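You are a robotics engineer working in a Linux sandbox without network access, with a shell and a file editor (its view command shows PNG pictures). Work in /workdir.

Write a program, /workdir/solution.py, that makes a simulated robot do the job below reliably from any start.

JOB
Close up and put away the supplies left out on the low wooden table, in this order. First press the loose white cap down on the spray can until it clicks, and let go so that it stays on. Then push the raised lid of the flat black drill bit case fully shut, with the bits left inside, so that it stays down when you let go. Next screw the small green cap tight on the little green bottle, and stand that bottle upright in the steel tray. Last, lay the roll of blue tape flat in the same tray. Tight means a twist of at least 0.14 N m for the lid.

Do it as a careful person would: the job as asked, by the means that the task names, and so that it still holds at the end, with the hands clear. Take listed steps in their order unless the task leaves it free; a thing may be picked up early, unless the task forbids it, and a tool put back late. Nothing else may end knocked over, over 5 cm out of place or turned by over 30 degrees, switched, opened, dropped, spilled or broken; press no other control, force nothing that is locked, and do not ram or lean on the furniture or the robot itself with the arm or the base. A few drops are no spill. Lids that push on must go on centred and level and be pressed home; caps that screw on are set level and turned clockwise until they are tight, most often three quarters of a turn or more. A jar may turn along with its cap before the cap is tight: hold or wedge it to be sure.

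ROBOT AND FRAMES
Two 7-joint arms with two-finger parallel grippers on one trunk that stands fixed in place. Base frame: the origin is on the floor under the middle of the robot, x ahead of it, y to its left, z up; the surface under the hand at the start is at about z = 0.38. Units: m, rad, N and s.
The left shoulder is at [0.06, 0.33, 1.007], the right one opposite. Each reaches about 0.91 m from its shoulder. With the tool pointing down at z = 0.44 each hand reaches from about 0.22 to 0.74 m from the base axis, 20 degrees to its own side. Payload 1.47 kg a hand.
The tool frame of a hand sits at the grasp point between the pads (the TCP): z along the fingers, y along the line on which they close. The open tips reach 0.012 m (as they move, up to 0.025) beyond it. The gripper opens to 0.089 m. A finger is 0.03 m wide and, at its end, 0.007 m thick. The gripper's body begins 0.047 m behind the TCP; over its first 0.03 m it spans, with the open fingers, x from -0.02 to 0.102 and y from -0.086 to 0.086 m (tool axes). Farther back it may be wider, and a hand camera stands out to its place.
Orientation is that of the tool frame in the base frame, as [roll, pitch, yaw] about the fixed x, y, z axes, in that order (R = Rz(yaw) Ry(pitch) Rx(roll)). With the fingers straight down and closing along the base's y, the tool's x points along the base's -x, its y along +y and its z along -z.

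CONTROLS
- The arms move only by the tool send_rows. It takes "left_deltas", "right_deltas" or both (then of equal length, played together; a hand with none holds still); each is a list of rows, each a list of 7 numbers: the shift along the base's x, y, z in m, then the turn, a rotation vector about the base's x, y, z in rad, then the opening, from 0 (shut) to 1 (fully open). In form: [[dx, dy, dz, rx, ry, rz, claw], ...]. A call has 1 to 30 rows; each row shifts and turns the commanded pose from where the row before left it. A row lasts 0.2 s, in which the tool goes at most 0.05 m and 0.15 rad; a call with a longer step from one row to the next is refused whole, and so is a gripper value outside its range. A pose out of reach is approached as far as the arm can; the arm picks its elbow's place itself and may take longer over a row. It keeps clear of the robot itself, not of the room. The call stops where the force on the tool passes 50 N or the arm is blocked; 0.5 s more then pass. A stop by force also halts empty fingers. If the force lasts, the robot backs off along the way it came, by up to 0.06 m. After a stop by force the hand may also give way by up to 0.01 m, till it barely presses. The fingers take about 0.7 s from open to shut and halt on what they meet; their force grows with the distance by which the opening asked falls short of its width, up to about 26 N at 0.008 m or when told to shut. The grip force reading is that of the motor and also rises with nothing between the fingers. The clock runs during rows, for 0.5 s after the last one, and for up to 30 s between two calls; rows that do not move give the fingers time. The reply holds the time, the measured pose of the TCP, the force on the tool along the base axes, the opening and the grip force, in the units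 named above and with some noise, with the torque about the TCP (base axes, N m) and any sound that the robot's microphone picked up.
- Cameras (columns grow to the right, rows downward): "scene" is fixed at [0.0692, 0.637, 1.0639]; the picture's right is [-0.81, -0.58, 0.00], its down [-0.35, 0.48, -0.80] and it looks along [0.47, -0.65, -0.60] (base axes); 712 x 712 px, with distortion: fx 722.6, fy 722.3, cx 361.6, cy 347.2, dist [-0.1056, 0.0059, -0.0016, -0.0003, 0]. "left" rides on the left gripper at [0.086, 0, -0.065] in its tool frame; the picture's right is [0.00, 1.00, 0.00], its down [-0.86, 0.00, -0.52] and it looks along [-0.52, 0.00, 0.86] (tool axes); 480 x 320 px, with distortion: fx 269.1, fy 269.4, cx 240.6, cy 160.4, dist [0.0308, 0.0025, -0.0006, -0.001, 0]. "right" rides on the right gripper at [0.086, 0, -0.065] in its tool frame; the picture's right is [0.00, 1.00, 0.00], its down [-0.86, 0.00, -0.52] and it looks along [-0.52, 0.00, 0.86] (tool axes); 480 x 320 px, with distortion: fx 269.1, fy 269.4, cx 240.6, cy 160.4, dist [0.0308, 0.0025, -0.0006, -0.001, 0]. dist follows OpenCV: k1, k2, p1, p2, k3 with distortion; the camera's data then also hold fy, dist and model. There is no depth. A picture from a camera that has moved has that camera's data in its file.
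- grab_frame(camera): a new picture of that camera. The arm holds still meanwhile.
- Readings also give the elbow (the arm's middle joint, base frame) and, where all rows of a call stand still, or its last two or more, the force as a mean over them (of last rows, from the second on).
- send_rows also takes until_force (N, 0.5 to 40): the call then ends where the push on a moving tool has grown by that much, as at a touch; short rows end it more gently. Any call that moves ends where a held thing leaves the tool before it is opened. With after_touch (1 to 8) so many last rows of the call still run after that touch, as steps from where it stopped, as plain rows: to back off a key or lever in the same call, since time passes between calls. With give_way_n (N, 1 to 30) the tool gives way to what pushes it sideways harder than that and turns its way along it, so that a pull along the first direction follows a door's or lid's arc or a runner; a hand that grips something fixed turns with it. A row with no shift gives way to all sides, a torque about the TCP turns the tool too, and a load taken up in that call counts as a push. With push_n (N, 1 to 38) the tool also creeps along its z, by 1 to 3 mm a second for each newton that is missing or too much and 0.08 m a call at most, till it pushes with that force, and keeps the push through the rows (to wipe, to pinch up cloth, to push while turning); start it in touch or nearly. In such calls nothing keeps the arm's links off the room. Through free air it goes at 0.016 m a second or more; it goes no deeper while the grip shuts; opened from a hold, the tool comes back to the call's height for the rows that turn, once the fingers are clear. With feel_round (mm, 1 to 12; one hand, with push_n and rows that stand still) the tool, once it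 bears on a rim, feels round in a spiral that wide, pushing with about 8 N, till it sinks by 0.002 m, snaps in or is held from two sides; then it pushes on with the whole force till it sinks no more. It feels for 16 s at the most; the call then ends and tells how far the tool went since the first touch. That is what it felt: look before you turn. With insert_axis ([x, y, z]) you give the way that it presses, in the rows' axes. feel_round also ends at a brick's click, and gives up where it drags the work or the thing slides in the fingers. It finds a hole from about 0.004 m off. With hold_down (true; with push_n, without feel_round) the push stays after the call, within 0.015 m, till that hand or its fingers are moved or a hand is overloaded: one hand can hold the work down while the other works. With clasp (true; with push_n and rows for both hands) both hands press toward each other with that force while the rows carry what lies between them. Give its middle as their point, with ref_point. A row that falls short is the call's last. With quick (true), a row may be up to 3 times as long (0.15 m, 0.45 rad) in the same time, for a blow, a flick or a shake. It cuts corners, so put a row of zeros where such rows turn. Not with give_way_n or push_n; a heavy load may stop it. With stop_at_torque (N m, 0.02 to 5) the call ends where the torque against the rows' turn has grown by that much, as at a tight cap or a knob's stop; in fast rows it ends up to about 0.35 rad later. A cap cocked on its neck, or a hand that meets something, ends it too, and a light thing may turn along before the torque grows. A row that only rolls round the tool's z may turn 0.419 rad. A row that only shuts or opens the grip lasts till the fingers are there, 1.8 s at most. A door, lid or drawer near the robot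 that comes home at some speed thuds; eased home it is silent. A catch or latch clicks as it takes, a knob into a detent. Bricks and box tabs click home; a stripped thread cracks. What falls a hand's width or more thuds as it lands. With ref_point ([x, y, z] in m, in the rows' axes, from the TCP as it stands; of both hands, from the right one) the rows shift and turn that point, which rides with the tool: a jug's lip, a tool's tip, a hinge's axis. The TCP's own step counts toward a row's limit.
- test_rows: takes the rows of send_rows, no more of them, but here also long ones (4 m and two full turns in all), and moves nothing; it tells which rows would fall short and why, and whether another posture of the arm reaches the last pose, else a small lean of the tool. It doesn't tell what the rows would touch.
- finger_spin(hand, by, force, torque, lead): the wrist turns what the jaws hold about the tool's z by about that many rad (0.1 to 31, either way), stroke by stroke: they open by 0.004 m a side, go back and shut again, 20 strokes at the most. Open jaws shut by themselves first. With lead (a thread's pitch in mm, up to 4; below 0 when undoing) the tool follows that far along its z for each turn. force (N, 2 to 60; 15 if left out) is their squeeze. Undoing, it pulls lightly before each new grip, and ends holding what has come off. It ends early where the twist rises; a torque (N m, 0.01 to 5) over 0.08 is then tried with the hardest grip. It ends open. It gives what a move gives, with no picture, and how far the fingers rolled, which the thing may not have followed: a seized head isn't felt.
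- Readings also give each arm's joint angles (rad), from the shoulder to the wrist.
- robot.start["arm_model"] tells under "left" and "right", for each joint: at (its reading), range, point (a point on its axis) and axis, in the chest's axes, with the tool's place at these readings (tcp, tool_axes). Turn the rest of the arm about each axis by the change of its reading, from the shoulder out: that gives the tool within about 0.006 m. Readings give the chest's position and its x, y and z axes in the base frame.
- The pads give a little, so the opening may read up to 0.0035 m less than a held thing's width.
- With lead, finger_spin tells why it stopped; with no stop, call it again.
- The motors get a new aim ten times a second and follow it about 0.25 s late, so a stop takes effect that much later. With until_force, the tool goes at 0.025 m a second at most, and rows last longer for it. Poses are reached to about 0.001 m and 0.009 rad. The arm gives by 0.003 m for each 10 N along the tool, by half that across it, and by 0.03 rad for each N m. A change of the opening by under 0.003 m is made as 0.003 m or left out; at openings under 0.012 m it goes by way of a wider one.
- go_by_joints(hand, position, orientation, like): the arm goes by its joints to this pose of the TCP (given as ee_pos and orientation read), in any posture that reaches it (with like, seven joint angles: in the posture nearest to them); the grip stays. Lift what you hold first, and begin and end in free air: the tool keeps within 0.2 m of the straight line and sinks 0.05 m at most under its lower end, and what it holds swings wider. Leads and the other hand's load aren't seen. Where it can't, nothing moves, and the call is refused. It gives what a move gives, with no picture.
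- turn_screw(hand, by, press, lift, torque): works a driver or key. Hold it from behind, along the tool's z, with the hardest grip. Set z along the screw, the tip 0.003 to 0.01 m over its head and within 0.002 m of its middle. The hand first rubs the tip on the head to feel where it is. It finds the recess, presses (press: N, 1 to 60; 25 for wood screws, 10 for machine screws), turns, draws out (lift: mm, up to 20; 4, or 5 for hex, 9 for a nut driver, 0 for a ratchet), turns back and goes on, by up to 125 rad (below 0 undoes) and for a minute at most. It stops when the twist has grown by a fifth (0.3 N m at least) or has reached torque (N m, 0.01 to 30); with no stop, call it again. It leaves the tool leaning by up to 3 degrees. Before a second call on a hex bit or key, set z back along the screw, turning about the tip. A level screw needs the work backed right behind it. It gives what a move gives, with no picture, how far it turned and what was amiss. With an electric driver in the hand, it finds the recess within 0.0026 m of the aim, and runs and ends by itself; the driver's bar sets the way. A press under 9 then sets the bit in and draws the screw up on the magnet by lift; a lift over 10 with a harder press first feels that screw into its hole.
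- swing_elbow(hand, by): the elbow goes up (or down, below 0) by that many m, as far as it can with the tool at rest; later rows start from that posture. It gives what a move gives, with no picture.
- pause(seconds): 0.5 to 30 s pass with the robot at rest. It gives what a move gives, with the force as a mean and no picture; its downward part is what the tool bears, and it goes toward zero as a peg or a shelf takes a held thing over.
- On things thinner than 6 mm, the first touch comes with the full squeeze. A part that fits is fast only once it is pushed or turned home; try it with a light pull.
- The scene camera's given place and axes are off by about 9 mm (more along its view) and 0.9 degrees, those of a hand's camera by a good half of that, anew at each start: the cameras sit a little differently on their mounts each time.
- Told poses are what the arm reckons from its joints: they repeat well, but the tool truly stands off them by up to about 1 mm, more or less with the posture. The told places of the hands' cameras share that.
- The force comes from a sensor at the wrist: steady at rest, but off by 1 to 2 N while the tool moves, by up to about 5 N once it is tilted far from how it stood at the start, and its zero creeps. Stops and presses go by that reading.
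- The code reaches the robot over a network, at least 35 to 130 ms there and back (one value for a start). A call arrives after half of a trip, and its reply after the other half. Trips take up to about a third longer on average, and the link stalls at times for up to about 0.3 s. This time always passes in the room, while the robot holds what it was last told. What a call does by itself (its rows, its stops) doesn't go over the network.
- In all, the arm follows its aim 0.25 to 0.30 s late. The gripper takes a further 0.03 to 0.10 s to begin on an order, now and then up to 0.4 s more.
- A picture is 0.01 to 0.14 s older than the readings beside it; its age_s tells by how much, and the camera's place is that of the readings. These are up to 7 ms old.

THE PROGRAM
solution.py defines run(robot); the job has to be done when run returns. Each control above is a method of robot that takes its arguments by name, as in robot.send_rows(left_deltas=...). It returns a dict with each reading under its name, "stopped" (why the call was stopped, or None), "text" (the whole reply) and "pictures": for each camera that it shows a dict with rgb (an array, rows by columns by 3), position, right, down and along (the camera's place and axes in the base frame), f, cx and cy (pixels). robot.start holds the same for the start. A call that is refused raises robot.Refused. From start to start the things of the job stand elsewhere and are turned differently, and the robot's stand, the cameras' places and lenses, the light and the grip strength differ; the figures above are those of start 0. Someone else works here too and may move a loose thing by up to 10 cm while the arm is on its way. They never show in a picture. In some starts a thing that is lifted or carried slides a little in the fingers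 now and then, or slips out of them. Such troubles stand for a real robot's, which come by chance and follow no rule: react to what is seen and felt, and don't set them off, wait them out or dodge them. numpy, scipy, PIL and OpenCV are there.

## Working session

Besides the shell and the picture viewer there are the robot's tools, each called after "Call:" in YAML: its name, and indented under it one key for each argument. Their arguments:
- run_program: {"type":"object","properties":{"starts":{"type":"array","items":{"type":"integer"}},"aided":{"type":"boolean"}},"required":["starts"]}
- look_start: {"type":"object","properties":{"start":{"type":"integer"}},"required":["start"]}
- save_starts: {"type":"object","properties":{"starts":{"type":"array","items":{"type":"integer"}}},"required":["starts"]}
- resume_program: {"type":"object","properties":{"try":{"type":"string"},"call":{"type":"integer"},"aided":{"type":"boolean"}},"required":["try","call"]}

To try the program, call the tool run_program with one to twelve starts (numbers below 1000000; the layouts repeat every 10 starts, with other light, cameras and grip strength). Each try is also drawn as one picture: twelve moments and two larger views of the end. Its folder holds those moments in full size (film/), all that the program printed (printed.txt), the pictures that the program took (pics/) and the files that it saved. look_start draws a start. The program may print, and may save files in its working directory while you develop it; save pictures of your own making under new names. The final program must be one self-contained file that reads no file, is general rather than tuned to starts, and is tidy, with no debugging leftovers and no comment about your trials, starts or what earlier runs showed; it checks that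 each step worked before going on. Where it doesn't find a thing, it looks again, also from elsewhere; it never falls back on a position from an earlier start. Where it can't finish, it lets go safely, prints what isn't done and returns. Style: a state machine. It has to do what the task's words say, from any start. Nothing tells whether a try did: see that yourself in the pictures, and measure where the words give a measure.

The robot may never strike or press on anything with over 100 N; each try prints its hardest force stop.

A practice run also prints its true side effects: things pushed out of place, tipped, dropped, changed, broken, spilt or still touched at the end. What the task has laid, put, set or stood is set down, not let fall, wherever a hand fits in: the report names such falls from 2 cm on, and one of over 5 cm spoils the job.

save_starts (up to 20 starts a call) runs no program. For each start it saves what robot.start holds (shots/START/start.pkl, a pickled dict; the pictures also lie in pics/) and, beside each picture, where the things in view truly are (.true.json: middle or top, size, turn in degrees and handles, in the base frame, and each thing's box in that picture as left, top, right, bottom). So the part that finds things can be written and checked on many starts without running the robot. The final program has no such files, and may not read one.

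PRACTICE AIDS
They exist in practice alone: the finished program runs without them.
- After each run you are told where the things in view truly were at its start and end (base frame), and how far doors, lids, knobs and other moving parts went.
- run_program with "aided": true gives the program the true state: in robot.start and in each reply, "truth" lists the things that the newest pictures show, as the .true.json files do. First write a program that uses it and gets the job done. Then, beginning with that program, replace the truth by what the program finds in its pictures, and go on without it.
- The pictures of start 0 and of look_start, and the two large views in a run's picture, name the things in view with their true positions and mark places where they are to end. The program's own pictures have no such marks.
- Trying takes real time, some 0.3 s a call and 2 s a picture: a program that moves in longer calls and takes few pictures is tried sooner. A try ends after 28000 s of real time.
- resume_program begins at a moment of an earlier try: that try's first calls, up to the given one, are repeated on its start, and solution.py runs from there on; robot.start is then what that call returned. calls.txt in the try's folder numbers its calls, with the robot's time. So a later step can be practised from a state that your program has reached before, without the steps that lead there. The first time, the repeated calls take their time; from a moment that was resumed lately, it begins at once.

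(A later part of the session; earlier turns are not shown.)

View /workdir/pics/m0.png

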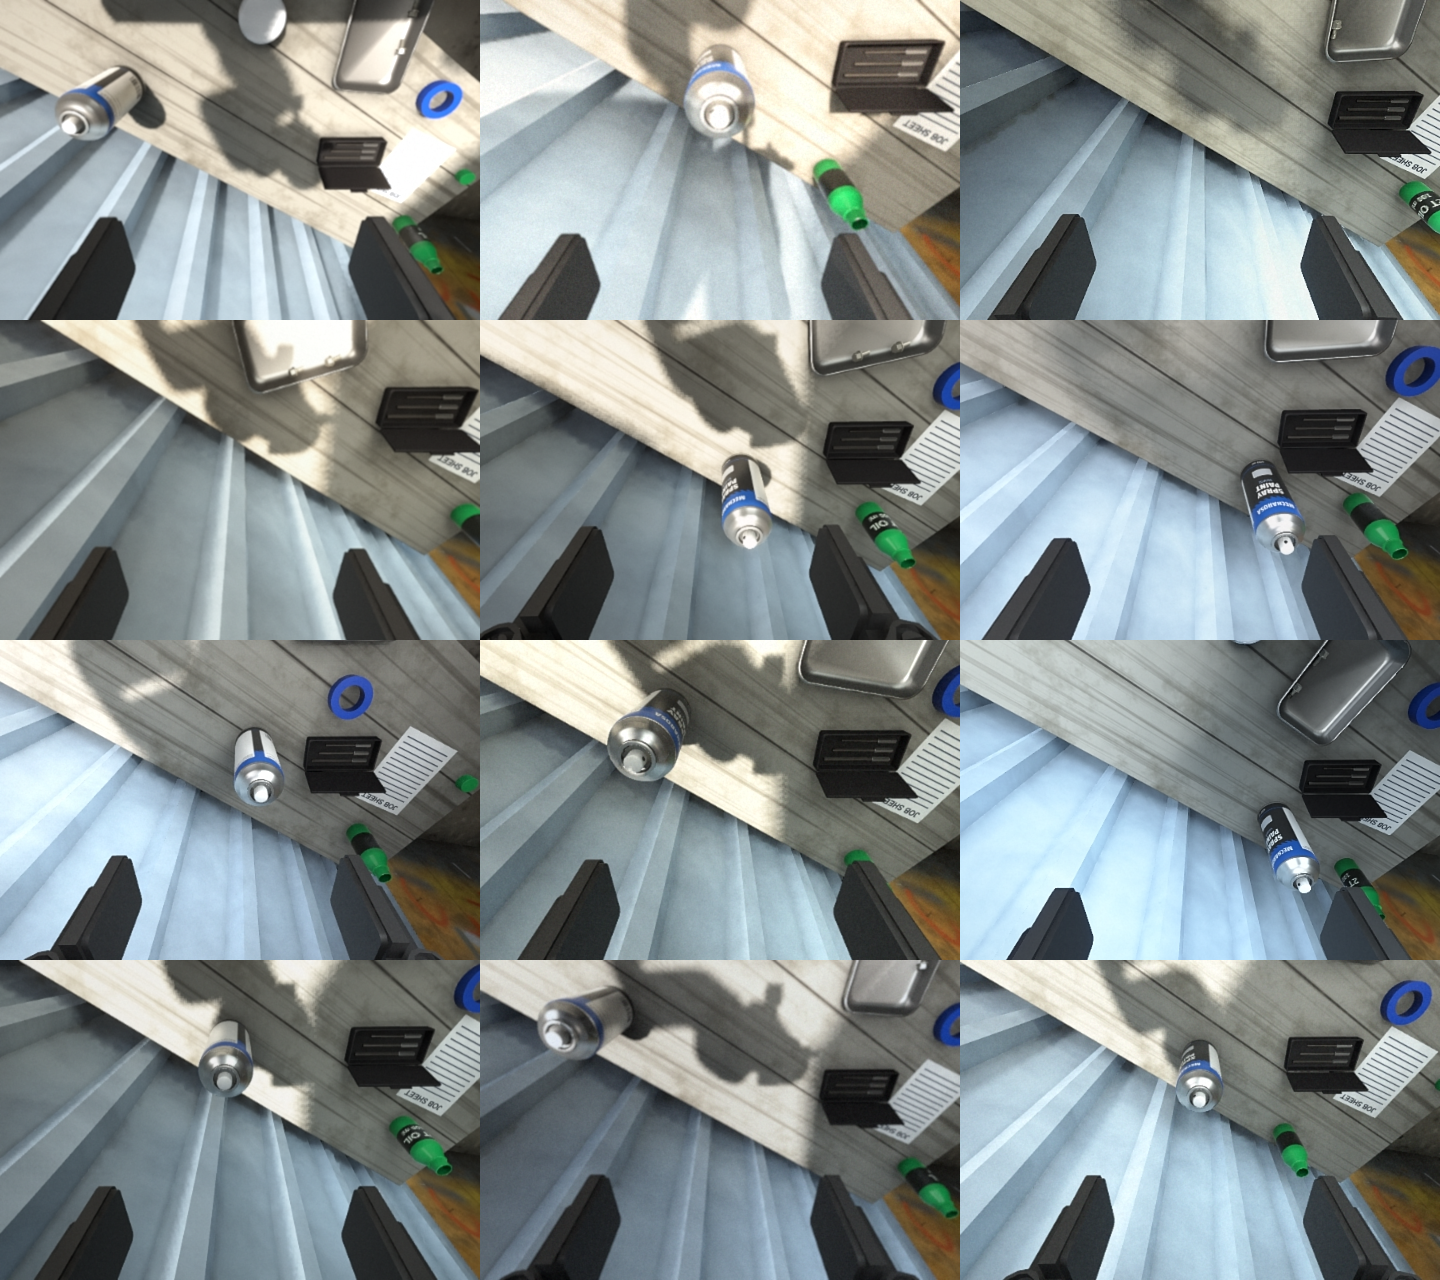

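```bash
mkdir -p /workdir/dev; cd /workdir; cat > solution.py <<'EOF'
import numpy as np, pickle, os, time, sys
from scipy.spatial.transform import Rotation as Rot
def Rdown(yaw=0., tilt=0.):
    R0=np.array([[-1,0,0],[0,1,0],[0,0,-1.]])
    return Rot.from_euler('z',yaw).as_matrix()@Rot.from_euler('y',tilt).as_matrix()@R0
class B:
    def __init__(s,robot):
        s.r=robot; s.last=robot.start; s.shots=[]
    def pose(s,h):
        return np.array(s.last[h+'_ee_pos']), Rot.from_euler('xyz',s.last[h+'_orientation']).as_matrix()
    def move(s,h,p,R,claw=1,**kw):
        p0,R0=s.pose(h); d=np.array(p)-p0; w=Rot.from_matrix(R@R0.T).as_rotvec()
        n=int(max(1,np.ceil(np.linalg.norm(d)/0.04),np.ceil(np.linalg.norm(w)/0.13)))
        rows=[list(d/n)+list(w/n)+[claw]]*n
        s.last=s.r.send_rows(**{h+'_deltas':rows},**kw)
        print('move',h,np.round(p,3),'->',s.last[h+'_ee_pos'],s.last['stopped'],list(s.last['pictures']),s.last[h+'_joint angles'])
    def shot(s,h):
        r=s.r.grab_frame(camera=h)
        s.shots.append(dict(cam=h,pic=r['pictures'][h],pose=s.pose(h) if h!='scene' else None,truth=r.get('truth')))
        return r
def run(robot):
    print(os.getcwd(), os.listdir('.'), os.path.exists('/workdir/dev'), sys.version)
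    print([m for m in dir(robot)])
    b=B(robot)
    T={}
    for t in robot.start['truth']:
        print(t)
    b.move('left',[0.45,0.2,0.62],Rdown(0,0.3))
    print(b.last['text']); print(b.last.keys())
    r=b.shot('left'); print(r['text'], r.keys())
    b.move('left',[0.57,0.25,0.47],Rdown(0,0.)); b.shot('left')
    b.move('left',[0.57,0.25,0.42],Rdown(0,0.)); b.shot('left')
    b.move('left',[0.57,0.25,0.62],Rdown(0,0.)); b.shot('left')
    b.move('left',[0.678,-0.028,0.62],Rdown(-0.43,0.)); b.shot('left')
    b.move('left',[0.678,-0.028,0.55],Rdown(-0.43,0.)); b.shot('left'); b.shot('scene')
    b.move('left',[0.5,0.01,0.56],Rdown(0,0.)); b.shot('left')
    b.move('left',[0.45,0.01,0.48],Rdown(0,0.)); b.shot('left')
    b.move('left',[0.311,0.0,0.52],Rdown(0,0.)); b.shot('left')
    b.move('left',[0.43,0.12,0.47],Rdown(0,0.)); b.shot('left')
    b.move('left',[0.43,0.3,0.7],Rdown(0,0.)); b.shot('left')
    b.move('right',[0.518,-0.203,0.62],Rdown(-0.43,0.)); b.shot('right'); b.shot('scene')
    b.move('right',[0.40,-0.15,0.62],Rdown(-0.43,0.)); b.shot('right')
    b.move('right',[0.40,-0.15,0.55],Rdown(-0.43,-0.4)); b.shot('right')
    b.move('right',[0.28,-0.17,0.55],Rdown(0,0.)); b.shot('right')
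    b.move('right',[0.28,-0.17,0.47],Rdown(0,0.)); b.shot('right')
    r=robot.test_rows(right_deltas=[[0.5,0.3,0,0,0,0,1]]); print(r)
    pickle.dump(b.shots,open('shots.pkl','wb'))
EOF
```

```text
(no output)
```

Call:
run_program:
  starts: [1]
  aided: true

```text
start 1: the program ran to its end; ended at 29 s after 35 calls; force stops 0; side effects: none; picture: runs/002_start1/film.png
truly, at the start (base frame, m): spray can middle [0.518, -0.203, 0.469], turned -45.0 degrees; drill bit case lid middle [0.545, 0.01, 0.428], turned to 100.0 degrees (shut 0.0, open 120.0); empty oil bottle middle [0.678, -0.028, 0.444], turned 129.0 degrees; bolt dish top [0.311, -0.003, 0.384], turned 83.0 degrees; insulating tape middle [0.43, 0.12, 0.389], turned -90.0 degrees; lid middle [0.57, 0.25, 0.388], turned -90.0 degrees; job sheet middle [0.556, 0.135, 0.381], its own corners [[0.511, 0.214, 0.38], [0.466, 0.119, 0.381], [0.6, 0.057, 0.38], [0.645, 0.152, 0.38]], 100% lying open; lid middle [0.28, -0.17, 0.406], turned -90.0 degrees; drill bit case middle [0.51, 0.01, 0.39], turned -90.0 degrees; drill bit middle [0.524, 0.01, 0.387], turned -90.0 degrees; drill bit middle [0.51, 0.015, 0.387], turned -90.0 degrees; drill bit middle [0.496, 0.02, 0.387], turned -90.0 degrees; parts tray middle [0.311, -0.003, 0.392], turned 83.0 degrees; box bolt middle [0.265, -0.038, 0.39], turned 48.0 degrees
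truly, at the end (base frame, m): spray can middle [0.518, -0.203, 0.469], turned -45.0 degrees; drill bit case lid middle [0.545, 0.01, 0.428], turned to 100.0 degrees (shut 0.0, open 120.0); empty oil bottle middle [0.678, -0.028, 0.444], turned 129.0 degrees; bolt dish top [0.311, -0.003, 0.384], turned 83.0 degrees; insulating tape middle [0.43, 0.12, 0.389], turned -90.0 degrees; lid middle [0.28, -0.17, 0.406], turned -90.0 degrees; box bolt middle [0.265, -0.038, 0.39], turned 48.0 degrees; parts tray middle [0.311, -0.003, 0.392], turned 83.0 degrees; box bolt middle [0.271, 0.011, 0.39], turned 48.0 degrees; drill bit case middle [0.51, 0.01, 0.39], turned -90.0 degrees; drill bit middle [0.496, 0.02, 0.387], turned -90.0 degrees; drill bit middle [0.51, 0.015, 0.387], turned -90.0 degrees; drill bit middle [0.524, 0.01, 0.387], turned -90.0 degrees; lid middle [0.57, 0.25, 0.388], turned -90.0 degrees; job sheet middle [0.556, 0.135, 0.381], its own corners [[0.511, 0.214, 0.38], [0.466, 0.119, 0.381], [0.6, 0.057, 0.38], [0.645, 0.152, 0.38]], 100% lying open
truly, parts that move: drill bit case lid turns from 0 (shut) to 120 (open) degrees: 100 at the start, 100 to 100 on the way, 100 at the end
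posture reaches the last pose from here)', 'right hand would fall short': 'row 1 (row 1: the arm is stretched; short by 0.2 m and 0.0 rad; no clear posture reaches the last pose from here)', 'truth': [{'name': 'spray can', 'centre': [0.518, -0.203, 0.469], 'size': [0.066, 0.066, 0.179], 'yaw': -45.0, 'tilt': 0, 'foot_top_z': [0.38, 0.559]}, {'name': 'drill bit case lid', 'centre': [0.545, 0.01, 0.428], 'handles': [[0.551, 0.01, 0.46]], 'moves': 'turns', 'axis': [0.0, 1.0, 0.0], 'pivot': [0.538, 0.01, 0.4], 'now': 100.0, 'shut_open': [0.0, 120.0]}, {'name': 'empty oil bottle', 'centre': [0.678, -0.028, 0.444], 'size': [0.044, 0.044, 0.128], 'yaw': 129.0, 'tilt': 0, 'foot_top_z': [0.38, 0.508]}, {'name': 'bolt dish', 'top': [0.311, -0.003, 0.384], 'size': [0.142, 0.092], 'yaw': 83.0}, {'name': 'insulating tape', 'centre': [0.43, 0.12, 0.389], 'size': [0.062, 0.062, 0.019], 'yaw': -90.0, 'tilt': 0, 'foot_top_z': [0.38, 0.399]}, {'name': 'lid', 'centre': [0.28, -0.17, 0.406], 'size': [0.066, 0.066, 0.051], 'yaw': -90.0, 'tilt': 0, 'foot_top_z': [0.38, 0.431]}, {'name': 'box bolt', 'centre': [0.265, -0.038, 0.39], 'size': [0.014, 0.014, 0.022], 'yaw': 48.0, 'tilt': 74, 'foot_top_z': [0.379, 0.401]}, {'name': 'parts tray', 'centre': [0.311, -0.003, 0.392], 'size': [0.16, 0.11, 0.025], 'yaw': 83.0, 'tilt': 0, 'foot_top_z': [0.38, 0.405]}, {'name': 'box bolt', 'centre': [0.271, 0.011, 0.39], 'size': [0.014, 0.014, 0.022], 'yaw': 48.0, 'tilt': 74, 'foot_top_z': [0.379, 0.401]}, {'name': 'drill bit case', 'centre': [0.51, 0.01, 0.39], 'size': [0.12, 0.056, 0.02], 'yaw': -90.0, 'tilt': 0, 'foot_top_z': [0.38, 0.4]}, {'name': 'drill bit', 'centre': [0.496, 0.02, 0.387], 'size': [0.075, 0.007, 0.006], 'yaw': -90.0, 'tilt': 1, 'foot_top_z': [0.383, 0.391]}, {'name': 'drill bit', 'centre':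 [0.51, 0.015, 0.387], 'size': [0.085, 0.007, 0.006], 'yaw': -90.0, 'tilt': 1, 'foot_top_z': [0.383, 0.391]}, {'name': 'drill bit', 'centre': [0.524, 0.01, 0.387], 'size': [0.095, 0.007, 0.006], 'yaw': -90.0, 'tilt': 0, 'foot_top_z': [0.384, 0.391]}, {'name': 'lid', 'centre': [0.57, 0.25, 0.388], 'size': [0.028, 0.028, 0.016], 'yaw': -90.0, 'tilt': 0, 'foot_top_z': [0.38, 0.396]}, {'name': 'job sheet', 'centre': [0.556, 0.135, 0.381], 'corners': [[0.645, 0.152, 0.38], [0.511, 0.214, 0.38], [0.466, 0.119, 0.381], [0.6, 0.057, 0.38]], 'top_z': 0.382, 'own_corners': [[0.511, 0.214, 0.38], [0.466, 0.119, 0.381], [0.6, 0.057, 0.38], [0.645, 0.152, 0.38]], 'lies_open': 1.0}], 'pictures': {}}
```

```bash
cd /workdir; ls runs/*/ runs/*/pics | head -90 | tr '\n' ' '; echo; cut -c1-330 runs/002_start1/printed.txt | grep -v "^{'name"; head -8 runs/002_start1/calls.txt
```

```text
runs/002_start1/: calls.txt film film.png pics printed.txt shots.pkl solution.py  runs/002_start1/pics: 000_left.json 000_left.png 000_right.json 000_right.png 000_scene.json 000_scene.png 002_left.json 002_left.png 004_left.json 004_left.png 006_left.json 006_left.png 009_left.json 009_left.png 011_left.json 011_left.png 013_left.json 013_left.png 014_scene.json 014_scene.png 016_left.json 016_left.png 018_left.json 018_left.png 021_left.json 021_left.png 023_left.json 023_left.png 025_left.json 025_left.png 028_right.json 028_right.png 029_scene.json 029_scene.png 031_right.json 031_right.png 033_right.json 033_right.png 036_right.json 036_right.png 038_right.json 038_right.png 
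/workdir/runs/002_start1 ['.link', 'solution.py', 'printed.txt', 'pics'] True 3.13.15 (main, Aug  5 2026, 12:25:43) [GCC 15.3.0]
['Refused', '__class__', '__delattr__', '__dict__', '__dir__', '__doc__', '__eq__', '__firstlineno__', '__format__', '__ge__', '__getattr__', '__getattribute__', '__getstate__', '__gt__', '__hash__', '__init__', '__init_subclass__', '__le__', '__lt__', '__module__', '__ne__', '__new__', '__reduce__', '__reduce_ex__', '__repr__',
move left [0.45 0.2  0.62] -> [0.4493, 0.2003, 0.6199] None [] [-0.354, 0.906, 0.586, 2.072, -0.677, 0.703, -2.416]
time: 1.6
left_ee_pos: [0.4493, 0.2003, 0.6199]
left_orientation: [-3.142, -0.302, -3.14]
left_contact_force: [0.1, -0.8, 0.3]
left_torque: [0.11, 0.0, -0.04]
left_opening: 0.0888
left_finger_force: 0.0
left_joint angles: [-0.354, 0.906, 0.586, 2.072, -0.677, 0.703, -2.416]
left_elbow: [0.3121, 0.392, 1.1531]
right_ee_pos: [0.5214, -0.2054, 0.7009]
right_orientation: [3.141, 0.0, -3.141]
right_contact_force: [0.0, 0.0, -0.1]
right_torque: [0.0, 0.0, 0.01]
right_opening: 0.0888
right_finger_force: 0.0
right_joint angles: [-0.278, 0.623, 0.501, 2.162, -0.625, 0.499, -2.436]
right_elbow: [0.267, -0.3632, 1.218]
left joints allow a turn about the tool's z of: [0.873, -6.283]
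chest position: [-0.0001, 0.0001, 1.007]
chest axes: [[1.0, 0.0, 0.0], [0.0, 1.0, 0.0], [0.0, 0.0, 1.0]]
dict_keys(['stopped', 'text', 'time', 'left_ee_pos', 'left_orientation', 'left_contact_force', 'left_torque', 'left_opening', 'left_finger_force', 'left_joint angles', 'left_elbow', 'right_ee_pos', 'right_orientation', 'right_contact_force', 'right_torque', 'right_opening', 'right_finger_force', 'right_joint angles', 'right_elbo
taken dict_keys(['stopped', 'text', 'taken', 'truth', 'pictures'])
move left [0.57 0.25 0.47] -> [0.5696, 0.2501, 0.4702] None [] [-0.188, 1.351, 0.286, 1.581, -0.93, 0.349, -2.368]
move left [0.57 0.25 0.42] -> [0.5712, 0.2492, 0.4207] None [] [-0.166, 1.517, 0.278, 1.408, -0.918, 0.351, -2.405]
move left [0.57 0.25 0.62] -> [0.5696, 0.2507, 0.62] None [] [-0.337, 0.935, 0.457, 1.909, -0.84, 0.496, -2.423]
move left [ 0.678 -0.028  0.62 ] -> [0.6739, -0.0225, 0.6191] None [] [0.414, 1.653, 0.59, 0.377, -0.646, 1.183, -2.927]
move left [ 0.678 -0.028  0.55 ] -> [0.6752, -0.0214, 0.6171] None [] [0.412, 1.656, 0.59, 0.379, -0.646, 1.175, -2.927]
move left [0.5  0.01 0.56] -> [0.4992, 0.0101, 0.5605] None [] [0.209, 1.147, 0.407, 1.686, -0.857, 0.497, -1.962]
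move left [0.45 0.01 0.48] -> [0.4504, 0.0093, 0.4799] None [] [0.333, 1.306, 0.283, 1.648, -0.951, 0.337, -1.808]
move left [0.311 0.    0.52 ] -> [0.3117, 0.0016, 0.52] None [] [0.66, 1.059, 0.091, 2.046, -1.134, 0.087, -1.302]
move left [0.43 0.12 0.47] -> [0.4297, 0.1192, 0.4699] None [] [0.258, 1.234, 0.098, 1.871, -1.15, 0.101, -1.707]
move left [0.43 0.3  0.7 ] -> [0.4295, 0.3, 0.7003] None [] [-0.614, 0.431, 0.562, 2.536, -0.775, 0.326, -2.492]
move right [ 0.518 -0.203  0.62 ] -> [0.518, -0.2032, 0.6194] None [] [-0.063, 0.812, 0.264, 2.087, -0.654, 0.323, -1.962]
move right [ 0.4  -0.15  0.62] -> [0.4008, -0.1499, 0.6214] None [] [0.23, 0.675, 0.115, 2.398, -0.775, 0.098, -1.618]
move right [ 0.4  -0.15  0.55] -> [0.3993, -0.1498, 0.5502] None [] [1.342, 1.185, -0.648, 2.374, -0.508, -0.41, -1.164]
move right [ 0.28 -0.17  0.55] -> [0.28, -0.1696, 0.5502] None [] [1.129, 1.105, -0.571, 2.515, -0.946, -0.637, -1.449]
move right [ 0.28 -0.17  0.47] -> [0.2801, -0.1702, 0.4693] None [] [1.086, 1.377, -0.469, 2.302, -0.794, -0.675, -1.487]
{'stopped': None, 'text': 'right hand would fall short: row 1 (row 1: the arm is stretched; short by 0.2 m and 0.0 rad; no clear posture reaches the last pose from here)', 'right hand would fall short': 'row 1 (row 1: the arm is stretched; short by 0.2 m and 0.0 rad; no clear posture reaches the last pose from here)', 'truth': [
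1 1.6 s send_rows
2 1.8 s grab_frame
3 3.6 s send_rows
4 3.7 s grab_frame
5 4.8 s send_rows
6 4.9 s grab_frame
7 6.7 s send_rows
8 6.8 s grab_frame
```

```bash
cd /workdir; cat > dev/mont.py <<'EOF'
import cv2, numpy as np, sys, glob, os
def mont(ims, cols=3, out='/workdir/pics/m0.png', labels=None):
    h=max(i.shape[0] for i in ims); w=max(i.shape[1] for i in ims)
    rows=(len(ims)+cols-1)//cols
    M=np.zeros((rows*h,cols*w,3),np.uint8)
    for k,i in enumerate(ims):
        if i.ndim==2: i=cv2.cvtColor(i,cv2.COLOR_GRAY2BGR)
        y,x=k//cols*h,k%cols*w
        M[y:y+i.shape[0],x:x+i.shape[1]]=i
        if labels: cv2.putText(M,str(labels[k]),(x+3,y+14),0,0.45,(0,255,255),1)
    cv2.imwrite(out,M)
if __name__=='__main__':
    cols=int(sys.argv[1]); fs=sys.argv[2:]
    mont([cv2.imread(f) for f in fs],cols,labels=[os.path.basename(f)[:-4] for f in fs])
EOF
cd runs/002_start1/pics; python3 /workdir/dev/mont.py 3 002_left.png 004_left.png 006_left.png 011_left.png 016_left.png 018_left.png 021_left.png 023_left.png 028_right.png 031_right.png 033_right.png 036_right.png 038_right.png 025_left.png
```

```text
(no output)
```

View /workdir/pics/m0.png

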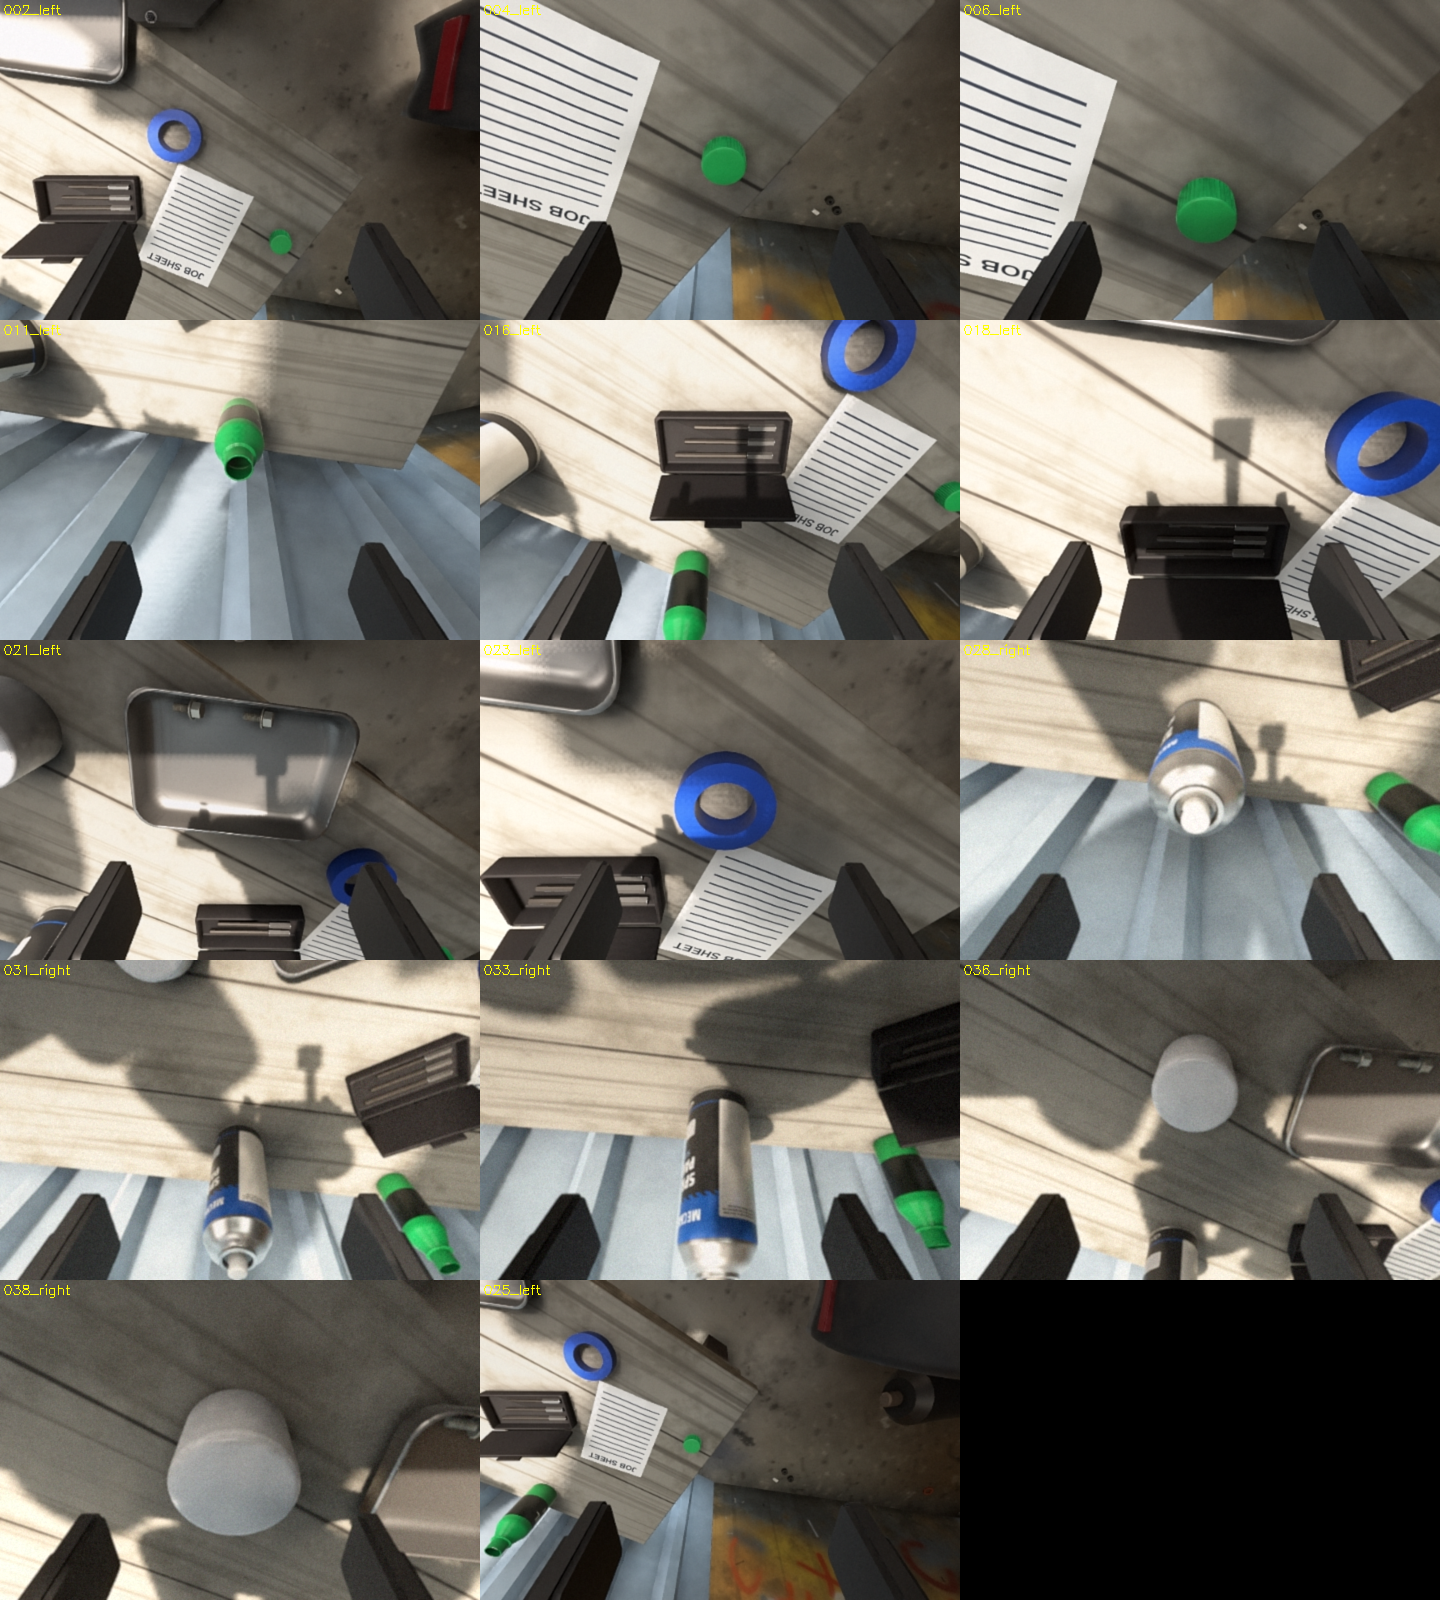

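View /workdir/runs/002_start1/film.png

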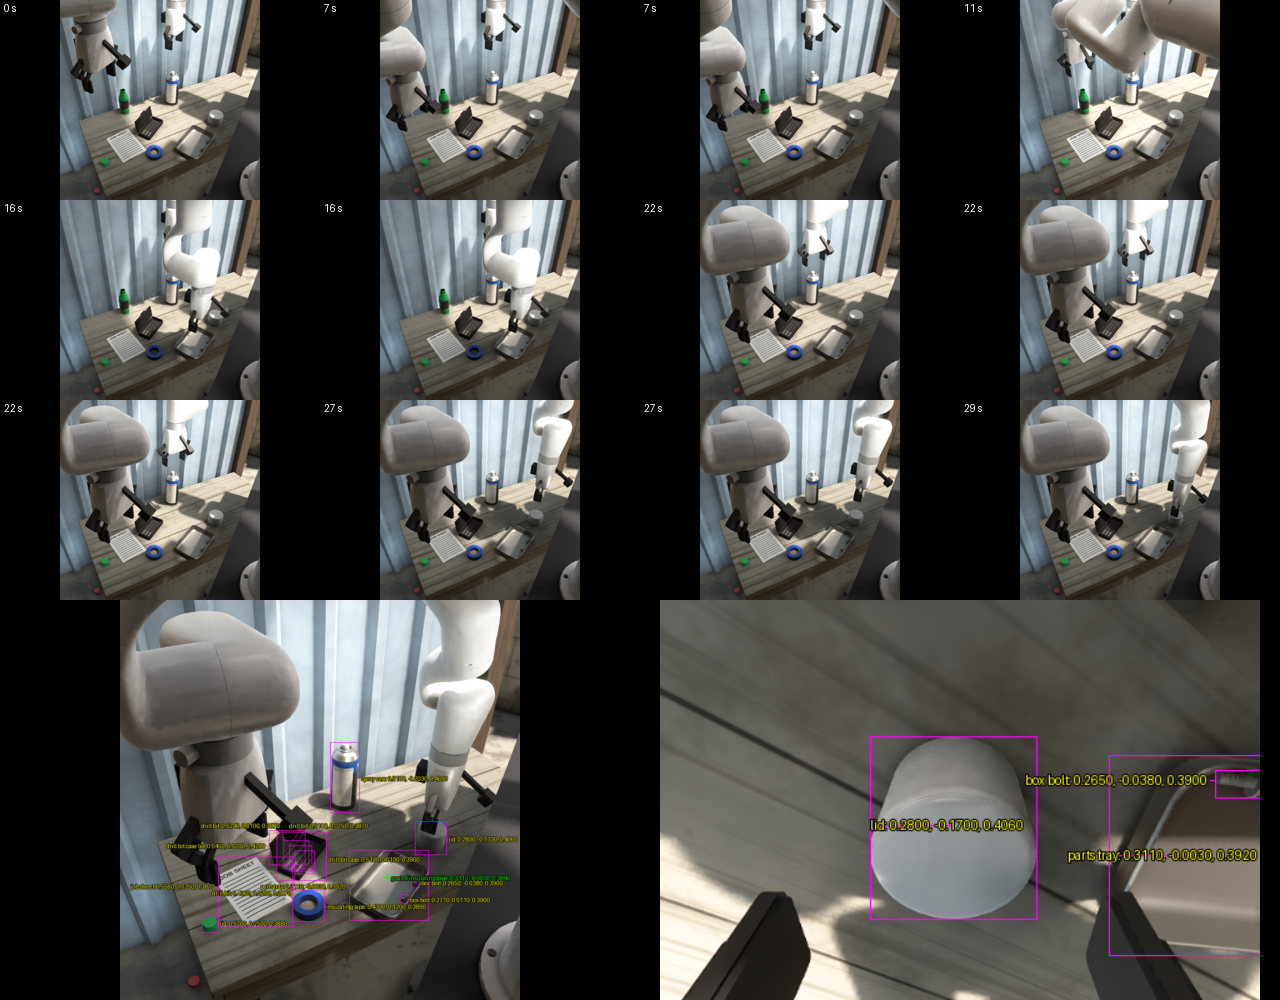

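```bash
cd /workdir; cat > dev/lib.py <<'EOF'
import numpy as np, pickle, os, time, sys
from scipy.spatial.transform import Rotation as Rot
np.set_printoptions(precision=4,suppress=True,linewidth=200)
def Rdown(yaw=0., tilt=0.):
    R0=np.array([[-1,0,0],[0,1,0],[0,0,-1.]])
    return Rot.from_euler('z',yaw).as_matrix()@Rot.from_euler('y',-tilt).as_matrix()@R0
STD=('time','left_ee','left_ori','left_con','left_tor','left_ope','left_fin','left_joint ','left_elb','right_ee','right_ori','right_con','right_tor','right_ope','right_fin','right_joint ','right_elb','chest','left joints','right joints')
class B:
    def __init__(s,robot):
        s.r=robot; s.last=robot.start; s.shots=[]; s.T={}; s.claw={h:min(1,s.last[h+'_opening']/0.0888) for h in('left','right')}; s.upd(robot.start)
    def upd(s,r):
        for t in r.get('truth') or []:
            n=t['name']
            if n=='lid': n='wcap' if t['size'][0]>0.05 else 'gcap'
            s.T[n]=t
    def pose(s,h):
        return np.array(s.last[h+'_ee_pos']), Rot.from_euler('xyz',s.last[h+'_orientation']).as_matrix()
    def rep(s,h,tag=''):
        l=s.last
        extra=[x for x in l['text'].split('\n') if not x.startswith(STD)]
        print(tag,h[0],'t',l['time'],l[h+'_ee_pos'],l[h+'_orientation'],'F',l[h+'_contact_force'],'T',l[h+'_torque'],'o',l[h+'_opening'],l[h+'_finger_force'],extra)
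    def rows(s,h,rows,tag='',**kw):
        s.last=s.r.send_rows(**{h+'_deltas':[[float(x) for x in r] for r in rows]},**kw); s.claw[h]=rows[-1][6]; s.rep(h,tag)
    def move(s,h,p,R=None,claw=None,step=0.04,tag='move',**kw):
        p0,R0=s.pose(h); R=R0 if R is None else R
        claw=s.claw[h] if claw is None else claw
        d=np.array(p)-p0; w=Rot.from_matrix(R@R0.T).as_rotvec()
        n=int(max(1,np.ceil(np.linalg.norm(d)/step),np.ceil(np.linalg.norm(w)/0.13)))
        s.rows(h,[list(d/n)+list(w/n)+[claw]]*n,tag,**kw)
    def shift(s,h,d,n=1,w=(0,0,0),tag='shift',**kw):
        s.rows(h,[list(np.array(d)/n)+list(np.array(w)/n)+[s.claw[h]]]*n,tag,**kw)
    def grip(s,h,c):
        s.rows(h,[[0]*6+[c]],'grip')
    def call(s,h,name,**kw):
        s.last=getattr(s.r,name)(**kw); s.rep(h,name)
    def shot(s,h,tag='',show=()):
        r=s.r.grab_frame(camera=h); s.upd(r)
        s.shots.append(dict(cam=h,tag=tag,pic=r['pictures'][h],pose=s.pose(h) if h!='scene' else None,opening=s.last.get(h+'_opening'),truth=r.get('truth')))
        for n in show: print('   truth',n,{k:v for k,v in s.T[n].items() if k not in('name','size','box')})
        return r
    def save(s):
        pickle.dump(s.shots,open('shots.pkl','wb'))
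EOF
cat > solution.py <<'EOF'
import sys; sys.path.insert(0,'/workdir/dev')
from lib import *
def run(robot):
    b=B(robot)
    try: go(b)
    finally: b.save()
def go(b):
    T=b.T; h='right'
    b.move('left',[0.45,0.35,0.75])
    w=np.array(T['wcap']['centre']); c=np.array(T['spray can']['centre'])
    R=Rdown(-0.43)
    b.move(h,[w[0],w[1],0.65],R)
    b.move(h,[w[0],w[1],0.47],R); b.shot(h)
    b.move(h,[w[0],w[1],0.42],R); b.shot(h)
    b.grip(h,0); b.shot(h,show=['wcap'])
    b.move(h,[w[0],w[1],0.65],R); b.shot(h,show=['wcap'])
    b.move(h,[c[0],c[1],0.65],R); b.shot(h,show=['wcap']); b.shot('scene')
    b.move(h,[c[0],c[1],0.61],R); b.shot(h,show=['wcap'])
    b.shift(h,[0,0,-0.07],n=20,until_force=4); b.shot(h,show=['wcap','spray can'])
    for i in range(8):
        b.shift(h,[0,0,-0.002],n=2)
        if b.last[h+'_contact_force'][2]>35: break
    b.shot(h,show=['wcap','spray can'])
    b.grip(h,1)
    b.move(h,[c[0],c[1],0.65],R); b.shot(h,show=['wcap']); b.shot('scene')
    b.move(h,[0.35,-0.3,0.72],R)
    h='left'
    pv=np.array(T['drill bit case lid']['pivot']); R=Rdown(0)
    y=pv[1]+0.02
    b.move(h,[pv[0],y,0.68],R,claw=0)
    b.move(h,[pv[0]+0.04,y,0.50],R); b.shot(h)
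    b.move(h,[pv[0]+0.04,y,0.465],R); b.shot(h,show=['drill bit case lid','drill bit case'])
    for a in [90,75,60,45,30,15]:
        a=np.radians(a)
        p=np.array([pv[0]-0.045*np.cos(a)+0.015+0.004*np.sin(a),y,pv[2]+0.045*np.sin(a)+0.025+0.004*np.cos(a)])
        b.move(h,p,R,step=0.006); b.shot(h,show=['drill bit case lid','drill bit case'])
    b.shift(h,[0,0,-0.03],n=15,until_force=3); b.shot(h,show=['drill bit case lid','drill bit case'])
    for i in range(6):
        b.shift(h,[0,0,-0.0015],n=2)
        if b.last[h+'_contact_force'][2]>25: break
    b.shift(h,[0,0,0.1],n=5); b.shot(h,show=['drill bit case lid','drill bit case']); b.shot('scene')
    b.grip(h,1); b.shot(h)
EOF
```

```text
(no output)
```

Call:
run_program:
  starts: [5]
  aided: true

```text
start 5: the program ran to its end; ended at 56 s after 61 calls; force stops 0; side effects: none; picture: runs/003_start5/film.png
truly, at the start (base frame, m): spray can middle [0.597, -0.023, 0.469], turned -78.0 degrees; drill bit case lid middle [0.545, 0.06, 0.428], turned to 100.0 degrees (shut 0.0, open 120.0); empty oil bottle middle [0.656, 0.16, 0.444], turned 107.0 degrees; bolt dish top [0.356, 0.036, 0.384], turned 92.0 degrees; insulating tape middle [0.43, 0.17, 0.389], turned -90.0 degrees; lid middle [0.28, -0.12, 0.406], turned -90.0 degrees; box bolt middle [0.317, -0.006, 0.39], turned 57.0 degrees; parts tray middle [0.356, 0.036, 0.392], turned 92.0 degrees; lid middle [0.57, 0.3, 0.388], turned -90.0 degrees; drill bit case middle [0.51, 0.06, 0.39], turned -90.0 degrees; drill bit middle [0.524, 0.06, 0.387], turned -90.0 degrees; drill bit middle [0.51, 0.065, 0.387], turned -90.0 degrees; job sheet middle [0.556, 0.185, 0.381], its own corners [[0.511, 0.264, 0.38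], [0.466, 0.169, 0.381], [0.601, 0.107, 0.38], [0.645, 0.202, 0.38]], 100% lying open; box bolt middle [0.314, 0.044, 0.39], turned 57.0 degrees; drill bit middle [0.496, 0.07, 0.387], turned -90.0 degrees
truly, at the end (base frame, m): spray can middle [0.598, -0.023, 0.469], turned -78.0 degrees; drill bit case lid middle [0.511, 0.059, 0.403], turned to -0.0 degrees (shut 0.0, open 120.0); empty oil bottle middle [0.656, 0.16, 0.444], turned 107.0 degrees; bolt dish top [0.356, 0.036, 0.384], turned 92.0 degrees; insulating tape middle [0.43, 0.17, 0.389], turned -90.0 degrees; drill bit case middle [0.512, 0.059, 0.39], turned -90.0 degrees; lid middle [0.598, -0.023, 0.553], turned -90.0 degrees; job sheet middle [0.556, 0.185, 0.381], its own corners [[0.511, 0.264, 0.38], [0.466, 0.169, 0.381], [0.601, 0.107, 0.38], [0.645, 0.202, 0.38]], 100% lying open; parts tray middle [0.356, 0.036, 0.392], turned 92.0 degrees; box bolt middle [0.314, 0.044, 0.39], turned 57.0 degrees; box bolt middle [0.317, -0.006, 0.39], turned 57.0 degrees; lid middle [0.57, 0.3, 0.388], turned -90.0 degrees
truly, parts that move: drill bit case lid turns from 0 (shut) to 120 (open) degrees: 100 at the start, -0 to 100 on the way, -0 at the end
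 'shut_open': [0.0, 120.0]}
   truth drill bit case {'centre': [0.509, 0.06, 0.39], 'yaw': -90.0, 'tilt': 0, 'foot_top_z': [0.38, 0.4]}
move l t 44.7 [0.5107, 0.0803, 0.4412] [3.14, 0.005, 3.138] F [-0.5, 0.3, -0.2] T [-0.05, -0.08, 0.0] o 0.0 17.2 []
   truth drill bit case lid {'centre': [0.51, 0.06, 0.41], 'handles': [[0.479, 0.06, 0.418]], 'moves': 'turns', 'axis': [-0.01, 1.0, 0.0], 'pivot': [0.537, 0.06, 0.4], 'now': 14.6, 'shut_open': [0.0, 120.0]}
   truth drill bit case {'centre': [0.509, 0.06, 0.39], 'yaw': -90.0, 'tilt': 0, 'foot_top_z': [0.38, 0.4]}
shift l t 46.8 [0.5105, 0.0804, 0.43] [3.14, 0.005, 3.14] F [0.0, 0.0, 0.6] T [-0.01, 0.0, 0.0] o 0.0 14.5 ['heard: thud', "stopped in row 7 (left hand): the force on the tool changed by as much as was asked; the commanded pose now lies on the row's line, as far along as the tool got"]
   truth drill bit case lid {'centre': [0.509, 0.06, 0.403], 'handles': [[0.476, 0.06, 0.403]], 'moves': 'turns', 'axis': [-0.01, 1.0, 0.0], 'pivot': [0.537, 0.06, 0.4], 'now': -0.0, 'shut_open': [0.0, 120.0]}
   truth drill bit case {'centre': [0.509, 0.06, 0.39], 'yaw': -90.0, 'tilt': 0, 'foot_top_z': [0.38, 0.4]}
shift l t 47.9 [0.5106, 0.0803, 0.4298] [3.14, 0.004, 3.14] F [-1.3, 1.0, 4.8] T [0.02, 0.09, -0.02] o 0.0 14.9 []
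shift l t 48.8 [0.511, 0.08, 0.4298] [3.14, 0.004, 3.14] F [-2.0, 1.6, 7.4] T [0.01, 0.09, -0.01] o 0.0 15.0 []
shift l t 49.8 [0.5114, 0.0795, 0.4297] [3.141, 0.004, 3.14] F [-3.5, 1.9, 11.8] T [0.03, 0.11, -0.02] o 0.0 14.7 []
shift l t 50.8 [0.5122, 0.0794, 0.4296] [3.141, 0.004, 3.14] F [-3.8, 2.2, 13.8] T [0.01, 0.13, -0.02] o 0.0 14.2 []
shift l t 51.8 [0.5124, 0.0793, 0.4295] [3.141, 0.004, 3.14] F [-4.9, 3.1, 18.2] T [0.04, 0.17, -0.04] o 0.0 14.8 []
shift l t 52.7 [0.5129, 0.0788, 0.4292] [3.141, 0.005, 3.14] F [-5.4, 3.5, 20.2] T [0.03, 0.18, -0.03] o 0.0 14.9 []
shift l t 54.4 [0.5111, 0.0808, 0.52] [-3.138, 0.0, 3.14] F [-0.2, 0.0, 0.1] T [-0.02, -0.03, -0.01] o 0.0 17.1 []
   truth drill bit case lid {'centre': [0.511, 0.059, 0.403], 'handles': [[0.479, 0.058, 0.403]], 'moves': 'turns', 'axis': [-0.01, 1.0, 0.0], 'pivot': [0.54, 0.059, 0.4], 'now': -0.0, 'shut_open': [0.0, 120.0]}
   truth drill bit case {'centre': [0.512, 0.059, 0.39], 'yaw': -90.0, 'tilt': 0, 'foot_top_z': [0.38, 0.4]}
grip l t 56.0 [0.5111, 0.0805, 0.5201] [-3.138, 0.0, 3.14] F [-0.1, 0.2, 0.1] T [-0.03, -0.02, -0.01] o 0.0889 0.1 ['left_mean force: [-0.08, 0.14, 0.04]', 'right_mean force: [0.01, 0.21, -0.2]']
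```

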